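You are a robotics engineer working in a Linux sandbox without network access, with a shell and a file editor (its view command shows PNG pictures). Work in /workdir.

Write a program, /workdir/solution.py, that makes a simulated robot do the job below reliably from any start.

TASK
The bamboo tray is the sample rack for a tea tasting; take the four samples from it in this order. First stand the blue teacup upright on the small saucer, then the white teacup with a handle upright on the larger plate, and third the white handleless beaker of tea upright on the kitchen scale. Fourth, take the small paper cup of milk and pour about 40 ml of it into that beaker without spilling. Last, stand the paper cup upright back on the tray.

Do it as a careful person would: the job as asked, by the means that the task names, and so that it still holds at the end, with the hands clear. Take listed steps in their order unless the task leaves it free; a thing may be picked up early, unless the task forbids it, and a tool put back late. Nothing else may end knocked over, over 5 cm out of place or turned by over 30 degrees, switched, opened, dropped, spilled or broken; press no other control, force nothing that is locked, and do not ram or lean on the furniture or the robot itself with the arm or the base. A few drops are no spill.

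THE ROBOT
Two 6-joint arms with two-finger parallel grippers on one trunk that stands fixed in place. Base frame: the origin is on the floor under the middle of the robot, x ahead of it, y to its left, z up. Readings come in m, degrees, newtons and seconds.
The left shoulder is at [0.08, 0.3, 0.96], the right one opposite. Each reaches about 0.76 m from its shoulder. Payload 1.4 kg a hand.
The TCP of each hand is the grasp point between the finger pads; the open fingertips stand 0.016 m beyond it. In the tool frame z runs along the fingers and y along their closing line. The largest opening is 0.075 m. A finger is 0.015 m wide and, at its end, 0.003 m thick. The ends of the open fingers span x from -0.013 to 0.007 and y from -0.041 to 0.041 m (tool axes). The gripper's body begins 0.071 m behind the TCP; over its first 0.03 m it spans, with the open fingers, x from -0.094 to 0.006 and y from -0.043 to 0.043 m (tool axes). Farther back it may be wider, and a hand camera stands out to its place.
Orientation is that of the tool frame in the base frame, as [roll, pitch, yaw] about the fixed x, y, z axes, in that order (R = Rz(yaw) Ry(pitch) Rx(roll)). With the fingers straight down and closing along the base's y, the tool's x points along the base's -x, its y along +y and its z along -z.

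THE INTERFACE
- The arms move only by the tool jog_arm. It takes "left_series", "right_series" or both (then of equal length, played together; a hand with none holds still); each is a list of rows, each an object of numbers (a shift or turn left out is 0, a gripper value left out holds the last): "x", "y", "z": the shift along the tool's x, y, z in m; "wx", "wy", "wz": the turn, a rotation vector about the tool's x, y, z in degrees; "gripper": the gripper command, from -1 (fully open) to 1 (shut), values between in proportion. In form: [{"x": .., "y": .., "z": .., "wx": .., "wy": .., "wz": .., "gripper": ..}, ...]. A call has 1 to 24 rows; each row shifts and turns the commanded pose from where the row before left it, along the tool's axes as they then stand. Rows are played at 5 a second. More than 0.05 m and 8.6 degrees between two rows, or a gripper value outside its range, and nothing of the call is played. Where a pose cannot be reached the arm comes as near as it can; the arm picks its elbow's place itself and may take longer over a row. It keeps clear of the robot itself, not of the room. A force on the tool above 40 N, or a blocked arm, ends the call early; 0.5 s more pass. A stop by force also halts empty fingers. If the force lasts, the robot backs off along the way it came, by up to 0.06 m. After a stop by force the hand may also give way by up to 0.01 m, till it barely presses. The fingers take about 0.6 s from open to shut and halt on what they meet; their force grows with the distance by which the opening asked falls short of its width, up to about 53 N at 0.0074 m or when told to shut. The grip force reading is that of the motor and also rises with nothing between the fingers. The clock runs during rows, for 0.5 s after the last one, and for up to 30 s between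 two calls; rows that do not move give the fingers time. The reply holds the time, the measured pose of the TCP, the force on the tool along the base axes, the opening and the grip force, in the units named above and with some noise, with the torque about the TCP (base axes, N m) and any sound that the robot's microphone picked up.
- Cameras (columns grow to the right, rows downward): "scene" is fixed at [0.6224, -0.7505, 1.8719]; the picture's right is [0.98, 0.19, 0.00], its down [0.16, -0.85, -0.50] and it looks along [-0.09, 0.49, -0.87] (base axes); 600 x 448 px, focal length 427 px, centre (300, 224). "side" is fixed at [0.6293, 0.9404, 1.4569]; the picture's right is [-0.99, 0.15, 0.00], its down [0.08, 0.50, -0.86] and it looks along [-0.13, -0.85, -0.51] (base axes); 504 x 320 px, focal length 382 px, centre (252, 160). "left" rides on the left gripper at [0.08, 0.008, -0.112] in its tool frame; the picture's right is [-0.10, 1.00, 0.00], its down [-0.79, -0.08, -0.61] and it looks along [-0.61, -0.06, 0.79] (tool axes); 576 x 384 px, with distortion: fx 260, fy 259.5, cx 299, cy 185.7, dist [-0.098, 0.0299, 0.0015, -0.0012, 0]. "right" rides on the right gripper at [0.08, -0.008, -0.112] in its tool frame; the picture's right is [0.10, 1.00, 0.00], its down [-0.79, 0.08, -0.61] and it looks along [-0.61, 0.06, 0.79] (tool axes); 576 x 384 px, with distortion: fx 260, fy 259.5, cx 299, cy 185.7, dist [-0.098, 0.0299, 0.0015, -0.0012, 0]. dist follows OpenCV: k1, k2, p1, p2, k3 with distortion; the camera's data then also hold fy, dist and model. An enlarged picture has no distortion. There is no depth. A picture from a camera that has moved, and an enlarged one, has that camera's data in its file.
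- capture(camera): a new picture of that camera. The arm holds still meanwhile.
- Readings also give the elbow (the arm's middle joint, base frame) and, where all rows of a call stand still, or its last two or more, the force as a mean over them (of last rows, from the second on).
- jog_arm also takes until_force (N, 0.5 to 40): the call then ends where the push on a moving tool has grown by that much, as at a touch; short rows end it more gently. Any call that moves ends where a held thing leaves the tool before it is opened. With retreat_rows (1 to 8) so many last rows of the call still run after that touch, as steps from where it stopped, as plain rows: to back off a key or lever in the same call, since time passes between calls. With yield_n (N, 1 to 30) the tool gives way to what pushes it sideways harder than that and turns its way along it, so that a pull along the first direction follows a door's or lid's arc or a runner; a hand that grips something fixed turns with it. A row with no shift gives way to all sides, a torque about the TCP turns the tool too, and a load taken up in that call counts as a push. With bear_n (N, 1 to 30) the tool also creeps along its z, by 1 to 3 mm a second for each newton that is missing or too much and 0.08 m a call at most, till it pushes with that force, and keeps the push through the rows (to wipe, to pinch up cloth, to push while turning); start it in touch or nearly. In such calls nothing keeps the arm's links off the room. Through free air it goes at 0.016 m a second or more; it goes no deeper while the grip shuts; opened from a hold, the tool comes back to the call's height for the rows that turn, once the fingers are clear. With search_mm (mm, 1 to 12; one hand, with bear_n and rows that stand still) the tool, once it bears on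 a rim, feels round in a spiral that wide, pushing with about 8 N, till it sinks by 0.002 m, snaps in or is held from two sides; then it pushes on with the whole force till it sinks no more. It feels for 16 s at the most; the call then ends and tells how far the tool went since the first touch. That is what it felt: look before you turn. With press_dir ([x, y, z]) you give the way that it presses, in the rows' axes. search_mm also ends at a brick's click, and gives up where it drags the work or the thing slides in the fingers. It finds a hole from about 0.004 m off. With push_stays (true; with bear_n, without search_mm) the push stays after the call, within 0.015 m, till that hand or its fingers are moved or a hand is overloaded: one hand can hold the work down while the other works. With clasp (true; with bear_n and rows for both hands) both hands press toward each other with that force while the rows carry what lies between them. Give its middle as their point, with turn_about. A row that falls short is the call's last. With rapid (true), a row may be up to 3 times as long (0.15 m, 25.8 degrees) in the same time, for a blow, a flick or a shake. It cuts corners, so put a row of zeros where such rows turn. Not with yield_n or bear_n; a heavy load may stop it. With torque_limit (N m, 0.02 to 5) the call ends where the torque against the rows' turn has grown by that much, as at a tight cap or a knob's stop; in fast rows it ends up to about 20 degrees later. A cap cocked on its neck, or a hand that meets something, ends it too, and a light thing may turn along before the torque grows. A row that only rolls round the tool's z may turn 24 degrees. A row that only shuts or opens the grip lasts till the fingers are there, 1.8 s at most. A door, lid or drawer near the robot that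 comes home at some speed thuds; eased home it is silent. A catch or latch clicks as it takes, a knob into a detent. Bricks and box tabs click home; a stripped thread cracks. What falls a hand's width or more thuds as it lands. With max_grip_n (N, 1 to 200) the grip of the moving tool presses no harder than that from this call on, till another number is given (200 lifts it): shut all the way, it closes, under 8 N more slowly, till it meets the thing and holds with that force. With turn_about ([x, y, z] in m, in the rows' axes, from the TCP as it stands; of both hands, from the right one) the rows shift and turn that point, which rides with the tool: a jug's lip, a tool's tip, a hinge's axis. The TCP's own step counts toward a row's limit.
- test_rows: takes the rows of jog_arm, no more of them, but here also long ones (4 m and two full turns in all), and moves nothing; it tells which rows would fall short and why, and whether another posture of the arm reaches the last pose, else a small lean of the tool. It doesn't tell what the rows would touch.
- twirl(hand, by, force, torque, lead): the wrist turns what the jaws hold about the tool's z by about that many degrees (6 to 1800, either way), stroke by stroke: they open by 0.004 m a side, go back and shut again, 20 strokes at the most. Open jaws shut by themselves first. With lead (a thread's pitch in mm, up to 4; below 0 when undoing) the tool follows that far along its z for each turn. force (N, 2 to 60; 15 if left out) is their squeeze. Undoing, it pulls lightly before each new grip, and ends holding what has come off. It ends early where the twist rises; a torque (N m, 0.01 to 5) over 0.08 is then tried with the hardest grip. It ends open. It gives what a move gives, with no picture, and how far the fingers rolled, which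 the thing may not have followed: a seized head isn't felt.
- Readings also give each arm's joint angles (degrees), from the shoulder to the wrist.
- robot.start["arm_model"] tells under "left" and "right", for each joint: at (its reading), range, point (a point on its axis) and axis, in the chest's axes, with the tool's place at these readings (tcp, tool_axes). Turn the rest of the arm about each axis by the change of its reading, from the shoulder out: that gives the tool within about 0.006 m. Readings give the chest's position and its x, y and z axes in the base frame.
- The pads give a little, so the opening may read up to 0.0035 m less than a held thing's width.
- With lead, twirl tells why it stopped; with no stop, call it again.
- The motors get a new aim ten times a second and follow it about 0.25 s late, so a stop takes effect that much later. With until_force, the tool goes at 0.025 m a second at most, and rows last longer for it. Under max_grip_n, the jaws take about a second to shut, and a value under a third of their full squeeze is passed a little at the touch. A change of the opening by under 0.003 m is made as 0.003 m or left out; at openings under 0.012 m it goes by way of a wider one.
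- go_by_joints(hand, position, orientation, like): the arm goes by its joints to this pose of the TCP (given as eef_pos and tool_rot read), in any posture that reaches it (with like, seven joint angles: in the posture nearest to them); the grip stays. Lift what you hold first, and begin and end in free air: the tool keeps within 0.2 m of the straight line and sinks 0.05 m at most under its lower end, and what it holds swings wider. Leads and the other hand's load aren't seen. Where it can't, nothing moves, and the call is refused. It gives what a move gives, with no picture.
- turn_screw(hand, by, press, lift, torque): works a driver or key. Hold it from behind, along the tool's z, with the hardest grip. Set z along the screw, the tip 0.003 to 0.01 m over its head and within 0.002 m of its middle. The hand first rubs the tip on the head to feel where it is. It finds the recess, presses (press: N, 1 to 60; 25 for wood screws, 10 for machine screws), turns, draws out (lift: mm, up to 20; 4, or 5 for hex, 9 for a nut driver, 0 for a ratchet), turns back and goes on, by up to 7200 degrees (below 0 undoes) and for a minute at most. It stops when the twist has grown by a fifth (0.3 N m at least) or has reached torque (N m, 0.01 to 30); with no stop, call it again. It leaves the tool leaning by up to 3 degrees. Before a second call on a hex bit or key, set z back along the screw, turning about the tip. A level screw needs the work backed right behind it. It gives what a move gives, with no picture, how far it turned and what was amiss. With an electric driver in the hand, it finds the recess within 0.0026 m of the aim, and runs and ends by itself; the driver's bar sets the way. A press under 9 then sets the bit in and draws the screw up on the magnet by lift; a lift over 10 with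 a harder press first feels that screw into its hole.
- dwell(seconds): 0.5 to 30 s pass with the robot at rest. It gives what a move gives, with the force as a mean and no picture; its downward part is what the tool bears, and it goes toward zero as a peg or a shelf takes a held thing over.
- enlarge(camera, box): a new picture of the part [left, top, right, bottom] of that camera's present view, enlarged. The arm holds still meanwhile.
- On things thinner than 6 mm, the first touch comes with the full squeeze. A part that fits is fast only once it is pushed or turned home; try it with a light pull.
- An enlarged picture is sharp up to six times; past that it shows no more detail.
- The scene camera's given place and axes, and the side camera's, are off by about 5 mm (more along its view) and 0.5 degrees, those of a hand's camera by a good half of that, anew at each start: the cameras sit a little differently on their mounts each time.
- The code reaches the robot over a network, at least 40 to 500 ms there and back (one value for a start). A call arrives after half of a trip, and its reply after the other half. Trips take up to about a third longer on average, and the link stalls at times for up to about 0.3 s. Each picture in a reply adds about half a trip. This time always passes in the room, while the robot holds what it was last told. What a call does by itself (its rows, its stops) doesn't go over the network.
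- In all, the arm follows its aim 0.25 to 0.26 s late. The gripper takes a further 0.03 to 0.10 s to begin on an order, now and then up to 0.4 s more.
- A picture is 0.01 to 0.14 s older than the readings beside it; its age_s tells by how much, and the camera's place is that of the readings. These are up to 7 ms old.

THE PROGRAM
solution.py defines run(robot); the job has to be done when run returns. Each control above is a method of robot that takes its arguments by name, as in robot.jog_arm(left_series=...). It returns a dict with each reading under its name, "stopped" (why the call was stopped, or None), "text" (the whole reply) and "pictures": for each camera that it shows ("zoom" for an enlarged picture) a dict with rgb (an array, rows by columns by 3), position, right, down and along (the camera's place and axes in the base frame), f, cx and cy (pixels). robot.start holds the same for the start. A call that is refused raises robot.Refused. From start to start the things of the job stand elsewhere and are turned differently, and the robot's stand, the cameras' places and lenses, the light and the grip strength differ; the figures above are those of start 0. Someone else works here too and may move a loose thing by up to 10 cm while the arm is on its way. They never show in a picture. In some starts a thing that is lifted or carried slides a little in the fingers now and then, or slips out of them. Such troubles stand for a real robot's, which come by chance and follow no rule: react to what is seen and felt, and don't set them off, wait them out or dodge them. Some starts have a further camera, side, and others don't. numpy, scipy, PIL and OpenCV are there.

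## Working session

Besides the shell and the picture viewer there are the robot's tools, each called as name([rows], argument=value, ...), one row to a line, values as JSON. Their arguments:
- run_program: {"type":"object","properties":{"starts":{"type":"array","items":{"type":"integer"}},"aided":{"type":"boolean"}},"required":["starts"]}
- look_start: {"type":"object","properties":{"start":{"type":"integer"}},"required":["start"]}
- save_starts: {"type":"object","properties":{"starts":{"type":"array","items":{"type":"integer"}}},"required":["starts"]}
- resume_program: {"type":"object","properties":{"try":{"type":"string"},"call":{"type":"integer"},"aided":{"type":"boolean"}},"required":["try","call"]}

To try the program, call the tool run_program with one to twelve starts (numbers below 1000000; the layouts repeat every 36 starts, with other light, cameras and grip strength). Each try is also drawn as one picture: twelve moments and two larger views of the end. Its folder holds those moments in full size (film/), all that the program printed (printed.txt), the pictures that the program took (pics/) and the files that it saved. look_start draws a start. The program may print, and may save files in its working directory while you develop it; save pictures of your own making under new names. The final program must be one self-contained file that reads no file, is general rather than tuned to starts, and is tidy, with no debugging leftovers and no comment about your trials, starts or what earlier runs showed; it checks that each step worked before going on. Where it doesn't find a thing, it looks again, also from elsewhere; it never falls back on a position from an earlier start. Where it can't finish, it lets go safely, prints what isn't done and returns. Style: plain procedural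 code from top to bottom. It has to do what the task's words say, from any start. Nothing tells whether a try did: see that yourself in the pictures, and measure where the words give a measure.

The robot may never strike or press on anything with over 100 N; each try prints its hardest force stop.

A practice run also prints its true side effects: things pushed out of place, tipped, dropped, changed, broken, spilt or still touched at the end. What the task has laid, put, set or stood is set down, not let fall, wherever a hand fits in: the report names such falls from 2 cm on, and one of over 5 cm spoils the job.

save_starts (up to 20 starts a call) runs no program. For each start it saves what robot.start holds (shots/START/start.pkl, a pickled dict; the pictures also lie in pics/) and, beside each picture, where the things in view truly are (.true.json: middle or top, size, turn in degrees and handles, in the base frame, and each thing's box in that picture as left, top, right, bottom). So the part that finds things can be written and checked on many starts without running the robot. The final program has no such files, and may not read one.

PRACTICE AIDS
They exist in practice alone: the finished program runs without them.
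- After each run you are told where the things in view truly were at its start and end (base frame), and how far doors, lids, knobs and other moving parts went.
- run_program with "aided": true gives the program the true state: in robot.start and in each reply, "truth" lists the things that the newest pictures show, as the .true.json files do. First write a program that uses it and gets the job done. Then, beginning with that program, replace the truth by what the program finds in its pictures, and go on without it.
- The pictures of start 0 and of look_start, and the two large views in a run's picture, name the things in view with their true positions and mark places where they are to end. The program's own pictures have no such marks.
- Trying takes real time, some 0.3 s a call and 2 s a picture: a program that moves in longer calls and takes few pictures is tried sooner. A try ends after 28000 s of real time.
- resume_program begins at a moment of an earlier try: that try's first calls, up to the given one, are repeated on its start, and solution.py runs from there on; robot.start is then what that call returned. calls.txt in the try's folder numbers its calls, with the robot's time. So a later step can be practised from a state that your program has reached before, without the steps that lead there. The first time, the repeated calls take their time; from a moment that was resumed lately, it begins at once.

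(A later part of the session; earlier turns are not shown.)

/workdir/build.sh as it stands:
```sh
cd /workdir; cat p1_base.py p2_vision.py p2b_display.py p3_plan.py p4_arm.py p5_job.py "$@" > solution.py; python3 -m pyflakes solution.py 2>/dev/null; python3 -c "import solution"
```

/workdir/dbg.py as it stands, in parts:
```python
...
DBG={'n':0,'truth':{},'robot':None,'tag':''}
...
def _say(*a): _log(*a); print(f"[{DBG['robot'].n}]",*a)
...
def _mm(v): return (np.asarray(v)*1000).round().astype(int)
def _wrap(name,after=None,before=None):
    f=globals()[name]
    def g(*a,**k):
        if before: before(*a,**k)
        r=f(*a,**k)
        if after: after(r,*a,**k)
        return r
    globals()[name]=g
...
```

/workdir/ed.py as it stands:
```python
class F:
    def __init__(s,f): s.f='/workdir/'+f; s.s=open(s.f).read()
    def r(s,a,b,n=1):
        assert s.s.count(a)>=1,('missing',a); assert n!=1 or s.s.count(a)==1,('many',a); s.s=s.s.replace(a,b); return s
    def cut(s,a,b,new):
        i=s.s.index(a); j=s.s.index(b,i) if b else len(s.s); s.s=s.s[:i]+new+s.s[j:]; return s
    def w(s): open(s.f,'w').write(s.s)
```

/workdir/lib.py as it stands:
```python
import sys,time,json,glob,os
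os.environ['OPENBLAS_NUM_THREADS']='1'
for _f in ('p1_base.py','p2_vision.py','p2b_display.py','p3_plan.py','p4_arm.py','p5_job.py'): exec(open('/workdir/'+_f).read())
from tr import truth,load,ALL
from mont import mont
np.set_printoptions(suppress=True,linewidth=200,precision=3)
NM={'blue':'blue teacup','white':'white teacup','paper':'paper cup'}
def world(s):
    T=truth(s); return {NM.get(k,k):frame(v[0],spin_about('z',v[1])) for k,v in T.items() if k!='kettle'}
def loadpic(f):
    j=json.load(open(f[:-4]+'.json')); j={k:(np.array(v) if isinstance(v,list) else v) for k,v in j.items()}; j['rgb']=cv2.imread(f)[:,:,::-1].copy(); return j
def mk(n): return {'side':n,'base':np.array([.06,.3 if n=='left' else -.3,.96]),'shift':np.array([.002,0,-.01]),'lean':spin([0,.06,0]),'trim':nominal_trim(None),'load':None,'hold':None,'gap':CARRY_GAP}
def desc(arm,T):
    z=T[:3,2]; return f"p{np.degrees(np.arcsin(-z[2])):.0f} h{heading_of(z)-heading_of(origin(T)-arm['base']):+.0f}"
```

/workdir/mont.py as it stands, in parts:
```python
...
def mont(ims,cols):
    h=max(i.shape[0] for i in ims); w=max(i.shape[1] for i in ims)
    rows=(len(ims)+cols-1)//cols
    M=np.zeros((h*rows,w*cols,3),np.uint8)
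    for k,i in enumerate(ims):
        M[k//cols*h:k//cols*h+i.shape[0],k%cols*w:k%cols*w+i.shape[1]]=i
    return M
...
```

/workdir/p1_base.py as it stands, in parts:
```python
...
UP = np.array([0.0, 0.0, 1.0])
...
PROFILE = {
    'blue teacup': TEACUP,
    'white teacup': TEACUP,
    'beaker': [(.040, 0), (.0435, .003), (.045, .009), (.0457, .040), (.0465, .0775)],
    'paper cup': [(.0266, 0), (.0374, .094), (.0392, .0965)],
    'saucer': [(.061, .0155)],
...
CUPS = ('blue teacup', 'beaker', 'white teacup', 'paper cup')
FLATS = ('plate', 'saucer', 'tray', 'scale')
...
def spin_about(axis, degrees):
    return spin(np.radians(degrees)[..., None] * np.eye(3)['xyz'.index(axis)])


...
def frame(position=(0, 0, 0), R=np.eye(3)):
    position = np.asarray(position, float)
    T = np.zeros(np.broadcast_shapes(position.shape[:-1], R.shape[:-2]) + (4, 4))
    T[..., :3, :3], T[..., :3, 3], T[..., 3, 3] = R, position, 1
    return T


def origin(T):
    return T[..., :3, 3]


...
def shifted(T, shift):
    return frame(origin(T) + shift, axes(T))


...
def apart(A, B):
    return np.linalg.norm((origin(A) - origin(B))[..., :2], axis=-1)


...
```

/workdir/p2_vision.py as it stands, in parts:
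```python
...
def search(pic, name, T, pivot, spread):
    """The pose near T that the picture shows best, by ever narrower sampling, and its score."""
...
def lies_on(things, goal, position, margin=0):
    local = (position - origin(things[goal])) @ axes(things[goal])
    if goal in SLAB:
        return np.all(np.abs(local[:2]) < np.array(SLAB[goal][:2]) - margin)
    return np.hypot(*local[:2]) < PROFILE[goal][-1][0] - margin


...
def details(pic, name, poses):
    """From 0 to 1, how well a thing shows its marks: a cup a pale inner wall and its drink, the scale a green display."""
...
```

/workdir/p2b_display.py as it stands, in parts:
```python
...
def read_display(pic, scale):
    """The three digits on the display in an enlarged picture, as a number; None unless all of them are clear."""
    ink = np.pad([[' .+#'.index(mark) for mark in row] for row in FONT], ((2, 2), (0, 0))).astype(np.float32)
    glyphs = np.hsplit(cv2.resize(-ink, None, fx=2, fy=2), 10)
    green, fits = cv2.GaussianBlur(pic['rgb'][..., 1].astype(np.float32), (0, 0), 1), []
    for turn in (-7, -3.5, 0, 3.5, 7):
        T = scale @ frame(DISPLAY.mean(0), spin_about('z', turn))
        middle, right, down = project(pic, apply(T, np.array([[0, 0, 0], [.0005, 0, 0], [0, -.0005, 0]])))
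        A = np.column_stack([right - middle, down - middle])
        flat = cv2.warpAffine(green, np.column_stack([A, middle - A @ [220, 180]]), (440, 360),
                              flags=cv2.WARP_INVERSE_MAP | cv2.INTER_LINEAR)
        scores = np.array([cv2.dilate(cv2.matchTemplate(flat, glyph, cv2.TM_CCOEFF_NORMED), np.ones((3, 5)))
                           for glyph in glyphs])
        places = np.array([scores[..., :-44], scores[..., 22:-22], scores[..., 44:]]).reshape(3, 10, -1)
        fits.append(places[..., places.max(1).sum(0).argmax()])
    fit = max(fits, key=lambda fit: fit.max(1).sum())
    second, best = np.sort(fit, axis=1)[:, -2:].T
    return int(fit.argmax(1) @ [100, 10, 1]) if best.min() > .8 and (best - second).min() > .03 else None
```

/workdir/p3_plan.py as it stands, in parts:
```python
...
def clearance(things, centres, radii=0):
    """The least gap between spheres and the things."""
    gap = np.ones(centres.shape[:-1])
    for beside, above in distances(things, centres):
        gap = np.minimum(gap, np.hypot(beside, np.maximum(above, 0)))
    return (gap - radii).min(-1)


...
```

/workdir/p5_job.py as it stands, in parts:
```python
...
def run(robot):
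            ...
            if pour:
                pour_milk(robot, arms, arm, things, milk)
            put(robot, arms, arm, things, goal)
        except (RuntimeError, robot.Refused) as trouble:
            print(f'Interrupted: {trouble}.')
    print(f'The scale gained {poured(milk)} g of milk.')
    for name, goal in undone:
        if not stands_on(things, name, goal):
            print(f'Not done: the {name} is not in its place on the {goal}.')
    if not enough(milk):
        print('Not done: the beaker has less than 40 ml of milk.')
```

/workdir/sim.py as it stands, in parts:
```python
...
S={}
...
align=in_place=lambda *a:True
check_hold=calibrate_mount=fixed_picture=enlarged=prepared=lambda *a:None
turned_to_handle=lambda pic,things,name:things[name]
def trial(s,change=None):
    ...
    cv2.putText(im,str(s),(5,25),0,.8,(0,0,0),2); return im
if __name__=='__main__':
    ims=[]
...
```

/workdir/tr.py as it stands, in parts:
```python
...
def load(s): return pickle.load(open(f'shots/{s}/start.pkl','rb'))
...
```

View /workdir/v/a.png

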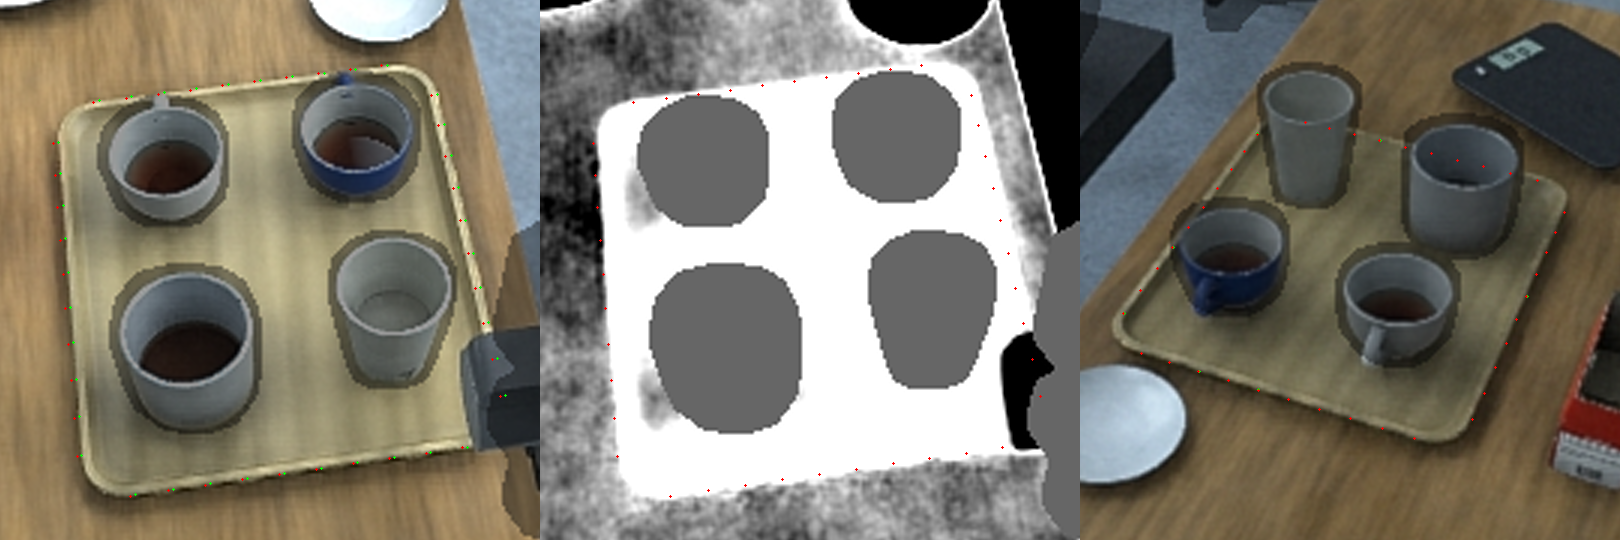

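```bash
cd /workdir; python3 - <<'E'
from ed import F
F('p2_vision.py').r('''        suits = np.interp(warm, [.1, .22], [0, 1]) * np.interp(red, [.14, .21], [1, 0])''','''        wood = np.clip(np.median(np.append(red[warm > .25], .23)), .16, .24)
        suits = np.interp(warm, [.1, .22], [0, 1]) * np.interp(red - wood, [-.085, -.025], [1, 0])''').w()
E
python3 tdet.py | grep -v "^[bwps]"
```

```text
time 7.352467477321625
tray lowest good 0.79(6) 0.81(4) 0.81(42) | margin 0.92-0.79tray(52) 0.98-0.85tray(86) 1.12-0.91tray(76) 1.12-0.90tray(112) | max bad 0.91
```

```bash
cd /workdir
cat > mov.py <<'E'
import sys; args=sys.argv[1:]; sys.argv=sys.argv[:1]
exec(open('sim.py').read().split("if __name__")[0])
from multiprocessing import Pool
def rad(n): return {'scale':.11}.get(n) or PROFILE[n][-1][0]
def one(k):
    g=np.random.default_rng(k); s=k%20; name=(CUPS+('saucer','plate','scale'))[k%7]; info={}
    def change(W):
        for _ in range(2000):
            d=g.uniform(.04,.1)*spin_about('z',g.uniform(0,360))[0]; T=shifted(W[name],d); p=origin(T)
            if p[0]<.33+rad(name)*.8 or p[0]>.76 or p[1]>.62-rad(name): continue
            if name in CUPS:
                if not lies_on(W,'tray',p,.045) or any(apart(T,W[n])<rad(n)+rad(name)+.02 for n in CUPS if n!=name): continue
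            elif clearance({n:W[n] for n in FLATS if n!=name},(p*[1,1,0]+.911*UP)[None])<rad(name)+.005: continue
            W[name]=T; info['d']=d; return
    r=trial(s,change); return k,s,name,(info.get('d',np.zeros(3))*1000).round()[:2],origin(S['W0'][name])[:2],r
R=Pool(2).map(one,range(int(args[0]),int(args[1])) if len(args)==2 else [int(a) for a in args[2:]])
for k,s,n,d,p,(t,m) in R:
    if m or len(args)>2: print(k,s,n,d,p,t,m[:2])
print(sum(any('Not done' in x for x in r[-1][1]) for r in R),'of',len(R))
E
time python3 mov.py 0 140
```

```text
multiprocessing.pool.RemoteTraceback: 
"""
Traceback (most recent call last):
  File "/workdir/mov.py", line 15, in one
    r=trial(s,change); return k,s,name,(info.get('d',np.zeros(3))*1000).round()[:2],origin(S['W0'][name])[:2],r
  File "<string>", line 51, in trial
  File "<string>", line 257, in run
  File "<string>", line 122, in clear_away
  File "<string>", line 114, in put_back
  File "<string>", line 320, in recognise
  File "<string>", line 43, in masked
TypeError: 'NoneType' object is not subscriptable
"""

The above exception was the direct cause of the following exception:

Traceback (most recent call last):
  File "/workdir/mov.py", line 16, in <module>
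    R=Pool(2).map(one,range(int(args[0]),int(args[1])) if len(args)==2 else [int(a) for a in args[2:]])
TypeError: 'NoneType' object is not subscriptable

real	6m18.129s
user	11m32.898s
sys	0m0.419s
```

```bash
cd /workdir; sed -i 's/^check_hold=calibrate_mount=/recognise=check_hold=calibrate_mount=/' sim.py; time python3 mov.py 0 140
```

```text
130 10 saucer [ 59. -32.] [ 0.551 -0.296]  r45 r32 r32 r32 r32 r32 r32 r32 r room 1 gap 5 cgap 17 x 493 z 971 calls 364 16s ['Interrupted: the white teacup has no clear way.']
0 of 140
real	6m39.443s
user	12m20.342s
sys	0m0.487s
```

```bash
cd /workdir; cat > o_move.py <<'E'
# mimic a moved thing by spoiling the program's belief once a step
def _rad(n): return {'scale':.11}.get(n) or PROFILE[n][-1][0]
def _spoil(robot,arms,things,name,goal,pour):
    g=DBG.setdefault('rng',np.random.default_rng(int(abs(robot.start['pictures']['scene']['position'][0])*1e4)))
    if name in DBG.setdefault('spoilt',[]): return
    DBG['spoilt'].append(name); n=name if g.random()<.4 else 'beaker' if pour else goal
    if n=='tray': return
    for _ in range(2000):
        d=g.uniform(.03,.1)*spin_about('z',g.uniform(0,360))[0]; T=shifted(things[n],d); p=origin(T)
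        if p[0]<.33+_rad(n)*.8 or p[0]>.72 or p[1]>.62-_rad(n): continue
        if n==name:
            if not lies_on(things,'tray',p,.045) or any(apart(T,things[k])<_rad(k)+_rad(n)+.02 for k in CUPS if k!=n): continue
        elif n=='beaker':
            if not lies_on(things,'scale',p,.04): continue
        elif clearance({k:things[k] for k in FLATS if k!=n},(p*[1,1,0]+.911*UP)[None])<_rad(n)+.005: continue
        things[n]=T; _say('SPOILT',n,_mm(d)); return
_wrap('pick',before=_spoil)
E
sh build.sh dbg.py o_move.py
```

```text
(no output)
```

run_program(starts=[17,74,76,91], aided=true)

```text
start 17: the program ran to its end; ended at 819 s after 597 calls; force stops 0; side effects: none; picture: runs/019_start17/film.png
truly, at the start (base frame, m): teacup middle [0.45, -0.072, 0.947], turned -90.0 degrees; saucer middle [0.443, -0.308, 0.918], turned 83.0 degrees; teacup middle [0.6, -0.072, 0.947], turned -90.0 degrees; side plate middle [0.718, -0.378, 0.92], turned 99.0 degrees; china beaker middle [0.6, 0.11, 0.955], turned 90.0 degrees; kitchen scale middle [0.465, 0.43, 0.919], turned 72.0 degrees; small paper cup middle [0.45, 0.11, 0.965], turned 90.0 degrees; bamboo tray middle [0.53, 0.02, 0.918], turned 90.0 degrees; kitchen scale tare button middle [0.564, 0.455, 0.929], slid to -0.0 (shut 0.0, open 0.002); kettle switch middle [0.551, -0.767, 0.948], turned to 0.0 degrees (shut 0.0, open 14.0)
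truly, at the end (base frame, m): teacup middle [0.442, -0.319, 0.945], turned -106.0 degrees; saucer middle [0.443, -0.308, 0.918], turned 83.0 degrees; teacup middle [0.711, -0.388, 0.947], turned -100.0 degrees; side plate middle [0.718, -0.378, 0.92], turned 99.0 degrees; china beaker middle [0.446, 0.438, 0.967], turned 138.0 degrees; kitchen scale middle [0.464, 0.433, 0.919], turned 73.0 degrees; small paper cup middle [0.538, 0.023, 0.965], turned 83.0 degrees; bamboo tray middle [0.53, 0.02, 0.918], turned 90.0 degrees; kitchen scale tare button middle [0.563, 0.46, 0.929], slid to -0.0 (shut 0.0, open 0.002); kettle switch middle [0.551, -0.767, 0.948], turned to 0.0 degrees (shut 0.0, open 14.0)
truly, parts that move: kitchen scale tare button slides from 0 (shut) to 2 (open) mm: -0 at the start, -0 to -0 on the way, -0 at the end; kettle switch turns from 0 (shut) to 14 (open) degrees: 0 at the start, 0 to 0 on the way, 0 at the end; kettle lid turns from 0 (shut) to 82 (open) degrees: -0 at the start, -0 to -0 on the way, -0 at the end
[17] SPOILT blue teacup [25 35  0]
[24]   in_place ov3 blue teacup False q0.91 s0.92 [-25 -36   1]
Interrupted: the blue teacup may have been moved.
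[49]   TRUTH MOVED blue teacup [ 7  2 -4]
[101] SPOILT white teacup [-30  36   0]
[108]   in_place ov17 white teacup False q0.28 s0.78 [-10  24  -2]
Interrupted: the white teacup may have been moved.
[204] SPOILT scale [86 46  0]
[266]   in_place ov42 scale False q0.17 s0.67 [-8 -1 -1]
[283]   in_place ov45 scale False q0.31 s0.87 [-39   1   5]
Interrupted: the scale may have been moved.
[283] PUT BACK
[420] SPOILT beaker [-24  26   0]
[477]   TRUTH MOVED beaker [-2 10  0]
The scale gained 45 g of milk.
[597] END real 1321 blue [3 1 4] t0 white[-5  3  6] t0 beake[-18   5  18] t0 paper[8 3 6] t0

start 74: the program ran to its end; ended at 947 s after 789 calls; force stops 0; side effects: none; picture: runs/019_start74/film.png
truly, at the start (base frame, m): teacup middle [0.5, -0.022, 0.947], turned -90.0 degrees; saucer middle [0.467, -0.297, 0.918], turned -38.0 degrees; teacup middle [0.65, -0.022, 0.947], turned -90.0 degrees; side plate middle [0.738, -0.316, 0.92], turned -82.0 degrees; china beaker middle [0.65, 0.16, 0.955], turned 90.0 degrees; kitchen scale middle [0.593, 0.423, 0.919], turned -46.0 degrees; small paper cup middle [0.5, 0.16, 0.965], turned 90.0 degrees; bamboo tray middle [0.58, 0.07, 0.918], turned 90.0 degrees; left crockery cupboard door middle [0.427, 0.354, 0.51], turned to 0.0 degrees (shut 0.0, open 108.0); right crockery cupboard door middle [0.427, -0.094, 0.51], turned to 0.0 degrees (shut 0.0, open 108.0)
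truly, at the end (base frame, m): teacup middle [0.466, -0.311, 0.945], turned -92.0 degrees; saucer middle [0.467, -0.297, 0.918], turned -38.0 degrees; teacup middle [0.732, -0.33, 0.947], turned -69.0 degrees; side plate middle [0.738, -0.316, 0.92], turned -82.0 degrees; china beaker middle [0.609, 0.439, 0.967], turned 134.0 degrees; kitchen scale middle [0.593, 0.423, 0.919], turned -46.0 degrees; small paper cup middle [0.567, 0.066, 0.965], turned 77.0 degrees; bamboo tray middle [0.58, 0.07, 0.918], turned 90.0 degrees; kitchen scale tare button middle [0.569, 0.324, 0.929], slid to -0.0 (shut 0.0, open 0.002); kettle switch middle [0.601, -0.717, 0.948], turned to 0.0 degrees (shut 0.0, open 14.0)
truly, parts that move: left crockery cupboard door turns from 0 (shut) to 108 (open) degrees: 0 at the start, 0 to 0 on the way, 0 at the end; right crockery cupboard door turns from 0 (shut) to 108 (open) degrees: 0 at the start, 0 to 0 on the way, 0 at the end; kettle lid turns from 0 (shut) to 82 (open) degrees: -0 at the start, -0 to -0 on the way, -0 at the end; kettle switch turns from 0 (shut) to 14 (open) degrees: 0 at the start, 0 to 0 on the way, 0 at the end; kitchen scale tare button slides from 0 (shut) to 2 (open) mm: -0 at the start, -0 to -0 on the way, -0 at the end
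[17] SPOILT saucer [-29 -59   0]
[36]   TRUTH MOVED blue teacup [ 9  4 -5]
[55]   in_place ov8 saucer False q0.21 s1.00 [ 3 35  4]
[81]   in_place ov12 saucer False q0.19 s0.44 [ 3 26  2]
Interrupted: the saucer may have been moved.
[84] PUT BACK
[215] SPOILT plate [-62 -73   0]
[253]   in_place ov39 plate False q0.15 s1.00 [ 1 14  2]
[280]   in_place ov43 plate False q0.23 s0.73 [10  1 -2]
Interrupted: the plate may have been moved.
[283] PUT BACK
[431] SPOILT beaker [ 20 -35   0]
[437]   in_place ov65 beaker False q0.97 s0.84 [-20  31   5]
Interrupted: the beaker may have been moved.
[538] SPOILT beaker [-79 -29   0]
rejected beaker 89
Interrupted: the beaker may have been moved.
[592] PUT BACK
The scale gained 39 g of milk.
[789] END real 1518 blue [-1 -1  4] t0 white[-11  -2   6] t0 beake[16 16 18] t0 paper[-13  -4   6] t0

start 76: the program ran to its end; ended at 955 s after 747 calls; force stops 0; side effects: none; picture: runs/019_start76/film.png
truly, at the start (base frame, m): teacup middle [0.5, -0.072, 0.947], turned -90.0 degrees; saucer middle [0.475, -0.345, 0.918], turned 33.0 degrees; teacup middle [0.65, -0.072, 0.947], turned -90.0 degrees; side plate middle [0.718, -0.403, 0.92], turned -110.0 degrees; china beaker middle [0.65, 0.11, 0.955], turned 90.0 degrees; kitchen scale middle [0.597, 0.435, 0.919], turned 59.0 degrees; small paper cup middle [0.5, 0.11, 0.965], turned 90.0 degrees; bamboo tray middle [0.58, 0.02, 0.918], turned 90.0 degrees; left crockery cupboard door middle [0.427, 0.304, 0.51], turned to 0.0 degrees (shut 0.0, open 108.0); kitchen scale tare button middle [0.699, 0.438, 0.929], slid to -0.0 (shut 0.0, open 0.002); right crockery cupboard door middle [0.427, -0.144, 0.51], turned to 0.0 degrees (shut 0.0, open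 108.0)
truly, at the end (base frame, m): teacup middle [0.472, -0.357, 0.945], turned -103.0 degrees; saucer middle [0.475, -0.345, 0.918], turned 33.0 degrees; teacup middle [0.708, -0.413, 0.947], turned -94.0 degrees; side plate middle [0.718, -0.403, 0.92], turned -110.0 degrees; china beaker middle [0.584, 0.444, 0.967], turned 129.0 degrees; kitchen scale middle [0.597, 0.435, 0.919], turned 59.0 degrees; small paper cup middle [0.562, 0.022, 0.965], turned 71.0 degrees; bamboo tray middle [0.58, 0.02, 0.918], turned 90.0 degrees
truly, parts that move: left crockery cupboard door turns from 0 (shut) to 108 (open) degrees: 0 at the start, 0 to 0 on the way, 0 at the end; kitchen scale tare button slides from 0 (shut) to 2 (open) mm: -0 at the start, -0 to -0 on the way, -0 at the end; right crockery cupboard door turns from 0 (shut) to 108 (open) degrees: 0 at the start, 0 to 0 on the way, 0 at the end; kettle lid turns from 0 (shut) to 82 (open) degrees: -0 at the start, -0 to -0 on the way, -0 at the end
[17] SPOILT saucer [ 8 57  0]
[49]   in_place ov7 saucer False q1.00 s1.00 [ -8 -56   1]
[54]   !! jog_arm stopped in row 3 (right hand): the held thing left the tool; the comma None
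Interrupted: the right arm stopped short: stopped in row 3 (right hand): the held thing left the tool; the commanded pose is now the measured one.
[137] SPOILT plate [-57 -33   0]
[184]   in_place ov26 plate False q0.35 s1.00 [40 21  2]
[209]   in_place ov30 plate False q0.34 s0.73 [46 31  3]
Interrupted: the plate may have been moved.
[212] PUT BACK
[354] SPOILT scale [ 85 -49   0]
[388]   in_place ov54 scale False q0.31 s0.75 [-35  15   4]
[415]   in_place ov58 scale False q0.33 s0.83 [-1 -5  1]
Interrupted: the scale may have been moved.
[415] PUT BACK
[547] SPOILT paper cup [71  8  0]
[552]   in_place ov77 paper cup False q0.25 s0.53 [-48 -11   4]
Interrupted: the paper cup may have been moved.
The scale gained 48 g of milk.
[747] END real 1592 blue [0 1 4] t0 white[-9  3  6] t0 beake[-13   9  18] t0 paper[-18   2   6] t0

start 91: the program ran to its end; ended at 955 s after 594 calls; force stops 0; side effects: none; picture: runs/019_start91/film.png
truly, at the start (base frame, m): teacup middle [0.45, -0.022, 0.947], turned -90.0 degrees; saucer middle [0.395, -0.211, 0.918], turned -169.0 degrees; teacup middle [0.6, -0.022, 0.947], turned -90.0 degrees; side plate middle [0.623, -0.283, 0.92], turned 94.0 degrees; china beaker middle [0.6, 0.16, 0.955], turned 90.0 degrees; kitchen scale middle [0.508, 0.519, 0.919], turned -105.0 degrees; small paper cup middle [0.45, 0.16, 0.965], turned 90.0 degrees; bamboo tray middle [0.53, 0.07, 0.918], turned 90.0 degrees; kitchen scale tare button middle [0.411, 0.488, 0.929], slid to -0.0 (shut 0.0, open 0.002); kettle switch middle [0.551, -0.717, 0.948], turned to 0.0 degrees (shut 0.0, open 14.0)
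truly, at the end (base frame, m): teacup middle [0.399, -0.222, 0.945], turned -76.0 degrees; saucer middle [0.395, -0.211, 0.918], turned -169.0 degrees; teacup middle [0.615, -0.29, 0.947], turned -115.0 degrees; side plate middle [0.623, -0.283, 0.92], turned 94.0 degrees; china beaker middle [0.53, 0.504, 0.967], turned 129.0 degrees; kitchen scale middle [0.508, 0.519, 0.919], turned -105.0 degrees; small paper cup middle [0.542, 0.081, 0.965], turned 79.0 degrees; bamboo tray middle [0.53, 0.07, 0.918], turned 90.0 degrees; kitchen scale tare button middle [0.411, 0.488, 0.929], slid to -0.0 (shut 0.0, open 0.002); kettle switch middle [0.551, -0.717, 0.948], turned to 0.0 degrees (shut 0.0, open 14.0); kettle lid middle [0.649, -0.665, 1.125], turned to -0.0 degrees (shut 0.0, open 82.0)
truly, parts that move: kitchen scale tare button slides from 0 (shut) to 2 (open) mm: -0 at the start, -0 to -0 on the way, -0 at the end; kettle switch turns from 0 (shut) to 14 (open) degrees: 0 at the start, 0 to 0 on the way, 0 at the end; kettle lid turns from 0 (shut) to 82 (open) degrees: -0 at the start, -0 to -0 on the way, -0 at the end
[17] SPOILT saucer [ 12 -33   0]
[38]   TRUTH MOVED blue teacup [ 7  2 -6]
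[48]   in_place ov7 saucer False q1.00 s0.75 [-12  33   0]
[69]   in_place ov11 saucer False q1.00 s0.62 [-12  36   1]
Interrupted: the saucer may have been moved.
[72] PUT BACK
[137]   TRUTH MOVED blue teacup [ 9  5 -5]
[185] SPOILT white teacup [-23  30   0]
[192]   in_place ov30 white teacup False q0.94 s0.92 [ 23 -30   0]
Interrupted: the white teacup may have been moved.
[274] SPOILT beaker [22 31  0]
[279]   in_place ov43 beaker False q0.63 s0.41 [-25 -27   3]
Interrupted: the beaker may have been moved.
[368] SPOILT paper cup [84 -7  0]
[373]   in_place ov57 paper cup False q0.11 s0.87 [-23  -6   3]
Interrupted: the paper cup may have been moved.
The scale gained 42 g of milk.
[594] END real 1577 blue [1 2 4] t0 white[-3  5  6] t0 beake[ 22 -15  18] t0 paper[12 11  6] t0
```

```bash
cd /workdir
cat > pours.py <<'E'
import glob,re,sys
for d in sorted(sum([glob.glob(f'runs/{a}_*') for a in sys.argv[1:]],[])):
    o=[];last=None
    try: L=open(d+'/log.txt').read().splitlines()
    except: continue
    for l in L:
        m=re.search(r'tip ([\d.]+) is ([\d.]+)',l)
        if m and float(m[1])>36.01: o.append(f'| {float(m[1]):.0f}/{float(m[2]):.0f}')
        if m and float(m[1])==0: o.append('v')
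        m=re.search(r'glance (\w+) (\w+)',l)
        if m and m[2]!='None': o.append(m[2])
    print(d[5:],*o)
E
python3 pours.py 014 015 019; sed -n 14,36p runs/019_start76/log.txt | cut -c1-210
```

```text
014_start10 300 300 | 43/42 v 300 | 49/48 v 300 | 54/53 v 300 | 59/59 v 300 | 64/63 v 309 309 | 68/67 v 333 333 | 68/68 v 340 340
014_start11 300 300 | 43/42 300 | 49/48 300 | 54/54 300 | 59/58 301 301 | 63/63 320 326 328 329 330 330 | 65/64 330 | 66/66 339 342 343 344 344 v 344
014_start14 300 300 | 43/42 300 | 49/48 300 | 54/54 300 | 59/58 300 | 64/63 319 322 325 325 | 65/65 331 335 335 | 66/66 338 342 339 342 342 v 340 340
014_start15 300 300 | 43/43 300 | 49/48 300 | 54/54 300 | 59/59 300 | 64/63 320 322 323 326 326 | 65/65 332 335 336 340 340 v 337 340 340
014_start3 300 300 | 43/42 300 | 49/49 300 | 54/54 300 | 59/58 300 | 64/63 310 311 314 314 | 67/66 329 333 332 334 334 | 68/68 333 337 337 | 68/68 340 344 344 v 343 344 344
014_start7 300 300 | 43/42 300 | 49/49 300 | 54/54 300 | 59/58 300 | 64/63 310 314 314 | 67/67 328 329 330 331 334 334 | 68/67 332 335 338 338 | 68/68 339 343 343 v 342 344 344
015_start16 300 300 | 43/43 300 | 49/49 300 | 54/54 300 | 59/59 300 | 64/63 308 310 310 | 67/68 332 335 336 336 | 68/68 338 338 | 68/69 341 341 v 341
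015_start17
015_start18 300 300 | 43/43 300 | 49/48 300 | 54/54 300 | 59/58 300 | 64/63 316 319 323 323 | 66/66 328 329 331 331 | 67/67 335 336 336 | 68/67 340 342 344 344 v 344
015_start19 300 300 | 43/42 300 | 49/49 300 | 54/54 300 | 59/58 299 303 302 303 303 | 63/63 315 320 322 327 327 | 65/64 328 328 | 66/66 330 334 336 338 341 339 v 338 341 341
015_start8 300 300 | 43/42 v 300 | 49/48 v 300 | 54/54 v 300 | 59/58 v 300 | 64/63 v 314 310 310 | 67/66 v 329 329 | 69/69 v 343 343
015_start9 300 300 | 43/42 v 300 | 49/48 v 300 | 54/54 v 300 | 59/58 v 300 | 64/63 v 319 319 | 66/66 v 329 329 | 68/68 v 340 340
019_start17 300 300 | 43/42 300 | 49/48 300 | 54/54 300 | 59/58 300 | 64/63 319 322 322 | 66/65 334 335 335 | 67/66 335 | 67/67 344 345 345 v 345
019_start74 300 300 v 300 | 43/42 300 | 49/48 300 | 54/53 300 | 59/58 300 | 64/63 312 315 315 | 67/66 330 331 331 | 68/68 334 336 337 337 | 68/68 339 339 v 339
019_start76 300 300 | 43/43 300 | 49/48 300 | 54/54 300 | 59/58 300 | 64/63 307 310 314 314 | 67/66 325 331 331 | 68/68 333 333 | 69/69 339 342 343 344 348 348 v 348
019_start91 500 249 300 300 | 43/43 300 | 49/49 300 | 54/54 300 | 59/58 301 304 304 | 63/63 316 318 320 322 324 325 v 330 330 | 64/64 330 | 66/65 330 | 67/66 331 331 | 68/68 337 341 341 v 339 342 342
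[43 67s] PUT saucer
[45 70s]    step [519 -67 925] miss [ 0 -1 -1] w5.6
[46 70s]   sight ov6 blue teacup d [ 2 -2  0] tilt [-2.3 -2.1] q0.87 s0.73 
[46 70s]  hold r room 59 p[498 -34 977] pitch 46 lag[ -8  -3 -14] r[-0.7  2.4  0.1] w5.6 cup[522 -70 924] tilt 3.1 true[504 -63 923] 0
[48 74s]    step [516 -87 925] miss [-1 -1 -1] w5.6
[49 74s]   in_place ov7 saucer False q1.00 s1.00 [ -8 -56   1]
[51 77s]    step [ 513 -106  949] miss [0 0 2] w5.6
[53 80s]    step [ 508 -126  954] miss [-2 -1  1] w5.6
[54 82s]   !! jog_arm stopped in row 3 (right hand): the held thing left the tool; the comma None
[63 95s] survey ov8 lost [] tray[17 -8] beake[17 -5] white[17 -7] paper[17 -5] plate[15 -9] sauce[16 -8] scale[ 20 -10] blue [15 -6]
[63 95s] PICK blue teacup
[64 95s] handle ov9 -83 -85.0
[70 106s]   sight ov10 blue teacup d [ 0  0 -2] tilt [0.5 0.1] q0.80 s1.00 
[70 106s]   shift [ 17 -10  -7] lean [-0.3  3.7  0.3]
[76 114s]   sight ov11 blue teacup d [ 1 -1  1] tilt [-0.2  0. ] q0.86 s0.95 
[76 114s]   shift [15 -9 -8] lean [-0.4  3.6  0.4]
[82 122s]  shut r room 66 p[474 -73 977] pitch 46 lag[ 2 -3  3] r[-0.6 -0.4 -0.6] w4.6
[87 127s]   sight ov12 blue teacup d [ 5 -2  4] tilt [-1.7 -0.9] q0.98 s0.76 
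[87 127s]  hold r room 65 p[472 -72 986] pitch 45 lag[-6 -3 -7] r[-0.3  2.4  0.1] w4.6 cup[ 493 -108  929] tilt 1.9 true[ 478 -103  926] 2
[87 127s] PUT saucer
[89 131s]    step [ 492 -107  935] miss [0 1 0] w4.6
[90 131s]   sight ov13 blue teacup d [ 0  0 -1] tilt [-0.1  0.4] q1.00 s0.76 
[90 131s]  hold r room 63 p[472 -71 993] pitch 45 lag[ -7  -3 -16] r[-1.6  2.7  0.2] w4.6 cup[ 492 -106  934] tilt 0.4 true[476 -99 934] 0
```

```bash
cd /workdir; python3 - <<'E'
import json
for t in json.load(open('shots/0/pics/000_scene.true.json'))['things']:
    if 'beaker' in t['name'] or 'paper' in t['name'] or t['name']=='kitchen scale': print(t)
E
grep -A22 "tip 68.0\|tip 67.9\|tip 68.1\|tip 68.2" runs/019_start76/log.txt | head -30 | cut -c1-150; grep -B3 -A28 "tip 58\.[0-9]* is" runs/019_start91/log.txt | cut -c1-150
```

```text
{'name': 'china beaker', 'centre': [0.65, 0.06, 0.955], 'size': [0.094, 0.092, 0.078], 'yaw': 90.0, 'tilt': 0, 'foot_top_z': [0.916, 0.994], 'box': [347, 116, 384, 159]}
{'name': 'kitchen scale', 'centre': [0.654, 0.374, 0.919], 'size': [0.17, 0.22, 0.018], 'yaw': -4.0, 'tilt': 0, 'foot_top_z': [0.91, 0.928], 'box': [344, 44, 407, 99]}
{'name': 'small paper cup', 'centre': [0.5, 0.06, 0.965], 'size': [0.078, 0.078, 0.098], 'yaw': 90.0, 'tilt': 0, 'foot_top_z': [0.916, 1.014], 'box': [297, 104, 327, 147]}
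[662 851s]  tip 68.1 is 68.0 w5.3 room 26 lip[  5 -18  35] true lip[  3 -18  34] 67
[664 853s]   glance scene 333
[666 855s]   glance scene 333
[667 857s]  tip 69.2 is 69.2 w5.3 room 25 lip[  5 -19  31] true lip[  3 -18  29] 68
[669 859s]   glance scene 339
[671 862s]   glance scene 342
[673 864s]   glance scene 343
[675 866s]   glance scene 344
[677 869s]   glance scene 348
[679 871s]   glance scene 348
[683 881s]  tip 0.0 is 1.5 w5.3 room 24 lip[  12 -102   53] true lip[  16 -105   51] 2
[684 881s]   glance scene 348
[684 881s] PUT tray
[685 883s]    step [616 334 938] miss [-1 -5  2] w5.3
[686 883s]   sight ov90 paper cup d [ 0  0 -1] tilt [-0.8  1. ] q0.95 s0.69 
[686 883s]  hold l room 33 p[ 618  296 1025] pitch 46 lag[ -1   0 -12] r[-0.8  2.2  0.1] w5.3 cup[614 328 938] tilt 1.3 true[599 333 934] 1
[687 886s]    step [613 319 938] miss [-1 -2  0] w5.3
[689 888s]    step [610 304 938] miss [-2 -2 -1] w5.3
[690 889s]    step [607 289 938] miss [-1 -3 -2] w5.3
[692 891s]    step [604 272 931] miss [-2 -2 -2] w5.3
[693 891s]   sight ov91 paper cup d [0 0 0] tilt [-0.2  0. ] q0.93 s0.69 
[693 891s]  hold l room 46 p[ 599  237 1016] pitch 45 lag[ -1   2 -14] r[-0.2  2.1  1. ] w5.3 cup[602 270 929] tilt 0.2 true[586 273 926] 1
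[694 894s]    step [601 258 919] miss [-1 -3 -2] w5.3
[454 733s]   glance side 300
[455 736s]  tip 54.2 is 53.8 w5.7 room 41 lip[  8 -11  42] true lip[21 -7 37] 55
[457 738s]   glance side 300
[458 741s]  tip 58.8 is 58.5 w5.7 room 38 lip[  8 -11  38] true lip[22 -5 33] 59
[460 744s]   glance side 301
[462 747s]   glance side 304
[464 750s]   glance side 304
[465 752s]  tip 63.0 is 62.9 w5.7 room 35 lip[  8 -10  36] true lip[23 -5 30] 64
[467 754s]   glance side 316
[469 757s]   glance side 318
[471 761s]   glance side 320
[473 764s]   glance side 322
[475 767s]   glance side 324
[477 770s]   glance side 325
[479 773s]   glance scene None
[483 784s]  tip 0.0 is 1.6 w5.3 room 45 lip[ 39 -88  48] true lip[ 47 -79  47] 3
[484 784s]   glance side 330
[486 787s]   glance side 330
[488 790s]    step [568 412 938] miss [-1  1 -1] w5.3
[489 790s]   sight ov69 paper cup d [2 0 0] tilt [-0.7 -0.9] q0.97 s0.70 
[489 790s]  hold l room 49 p[ 580  382 1024] pitch 45 lag[-3  0 -3] r[-0.7  0.6  0.3] w5.3 cup[570 413 937] tilt 1.2 true[577 425 934] 1
[490 793s]    step [568 409 938] miss [ 1  2 -2] w5.3
[492 796s]    step [568 409 951] miss [1 2 1] w5.3
[492 796s]   z 943 937 935 951
[496 804s]  tip 36.0 is 36.0 w5.3 room 53 lip[ 13 -30  43] true lip[ 23 -25  37] 36
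[497 804s]   sight ov70 paper cup d [0 1 0] tilt [-31.1 -13.4] q0.98 s0.70 
[497 804s]  hold l room 53 p[ 565  410 1083] pitch 36 lag[ -1   1 -14] r[-0.4  2.1  0.4] w5.3 cup[576 390 993] tilt 36.2 true[576 424 958] 36
[499 804s]   sight ov71 beaker d [0 0 0] tilt [0.4 0.4] q0.88 s0.45 
[499 804s]   shift [ -7 -10  -7] lean [-1.9  2.5  2.1]
[502 811s]  tip 36.0 is 36.2 w5.3 room 52 lip[ 13 -30  44] true lip[ 23 -24  39] 35
[504 816s]  tip 64.3 is 63.7 w5.3 room 34 lip[  8 -10  34] true lip[24 -7 27] 64
[506 818s]   glance side 330
```

```bash
cd /workdir; grep -n "glance" runs/019_start91/log.txt | head -8; python3 - <<'E'
from lib import *
f=sorted(glob.glob('runs/019_start91/pics/*zoom*.png')); print(len(f))
cv2.imwrite('v/a.png',mont([cv2.imread(x) for x in f[3:9]],3))
print(f[3:9])
E
```

```text
217:[397 646s]   glance scene 500
218:[399 651s]   glance scene 249
219:[400 651s]   glance side 300
220:[402 655s]   glance side 300
257:[451 728s]   glance side 300
259:[454 733s]   glance side 300
261:[457 738s]   glance side 300
263:[460 744s]   glance side 301
33
['runs/019_start91/pics/228_zoom.png', 'runs/019_start91/pics/427_zoom.png', 'runs/019_start91/pics/429_zoom.png', 'runs/019_start91/pics/430_zoom.png', 'runs/019_start91/pics/432_zoom.png', 'runs/019_start91/pics/481_zoom.png']
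```

View /workdir/v/a.png

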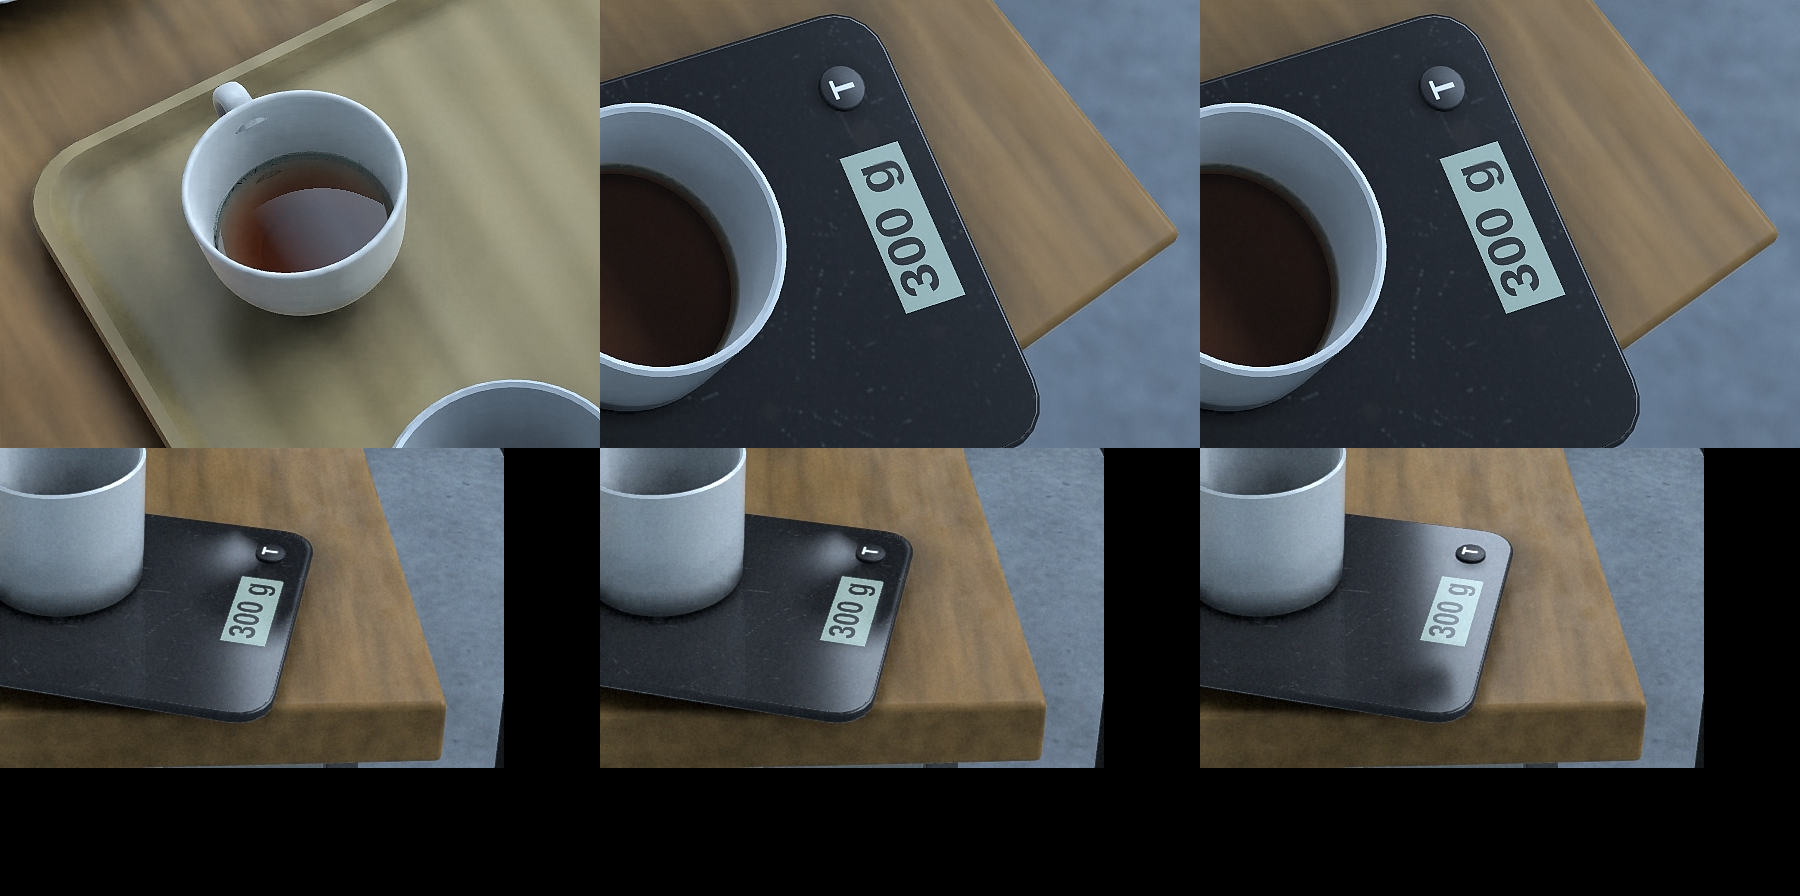

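```bash
cd /workdir; cat > c7.py <<'E'
from lib import *
import lib
src=open('p2b_display.py').read().replace("        fits.append(","        DB.append((flat,scores,places.max(1).sum(0).argmax())); fits.append(")
DB=[]; exec(src)
pic=loadpic('runs/019_start91/pics/427_zoom.png'); T=frame([.508,.519,.91],spin_about('z',-105))
print(read_display(pic,T))
for flat,sc,i in DB: print(sc.max(),np.unravel_index(i,(sc.shape[1],sc.shape[2]-44)),np.unravel_index(sc.argmax(),sc.shape))
flat,sc,i=DB[2]; cv2.imwrite('v/a.png',mont([cv2.cvtColor(flat.astype(np.uint8),8),cv2.cvtColor((sc.max(0).clip(0,1)*255).astype(np.uint8),8)],2))
E
python3 c7.py
```

```text
300
1.0 (np.int64(158), np.int64(170)) (np.int64(0), np.int64(143), np.int64(411))
1.0 (np.int64(156), np.int64(171)) (np.int64(0), np.int64(215), np.int64(391))
1.0 (np.int64(154), np.int64(171)) (np.int64(0), np.int64(221), np.int64(387))
1.0 (np.int64(154), np.int64(172)) (np.int64(0), np.int64(314), np.int64(415))
1.0 (np.int64(236), np.int64(371)) (np.int64(0), np.int64(233), np.int64(416))
```

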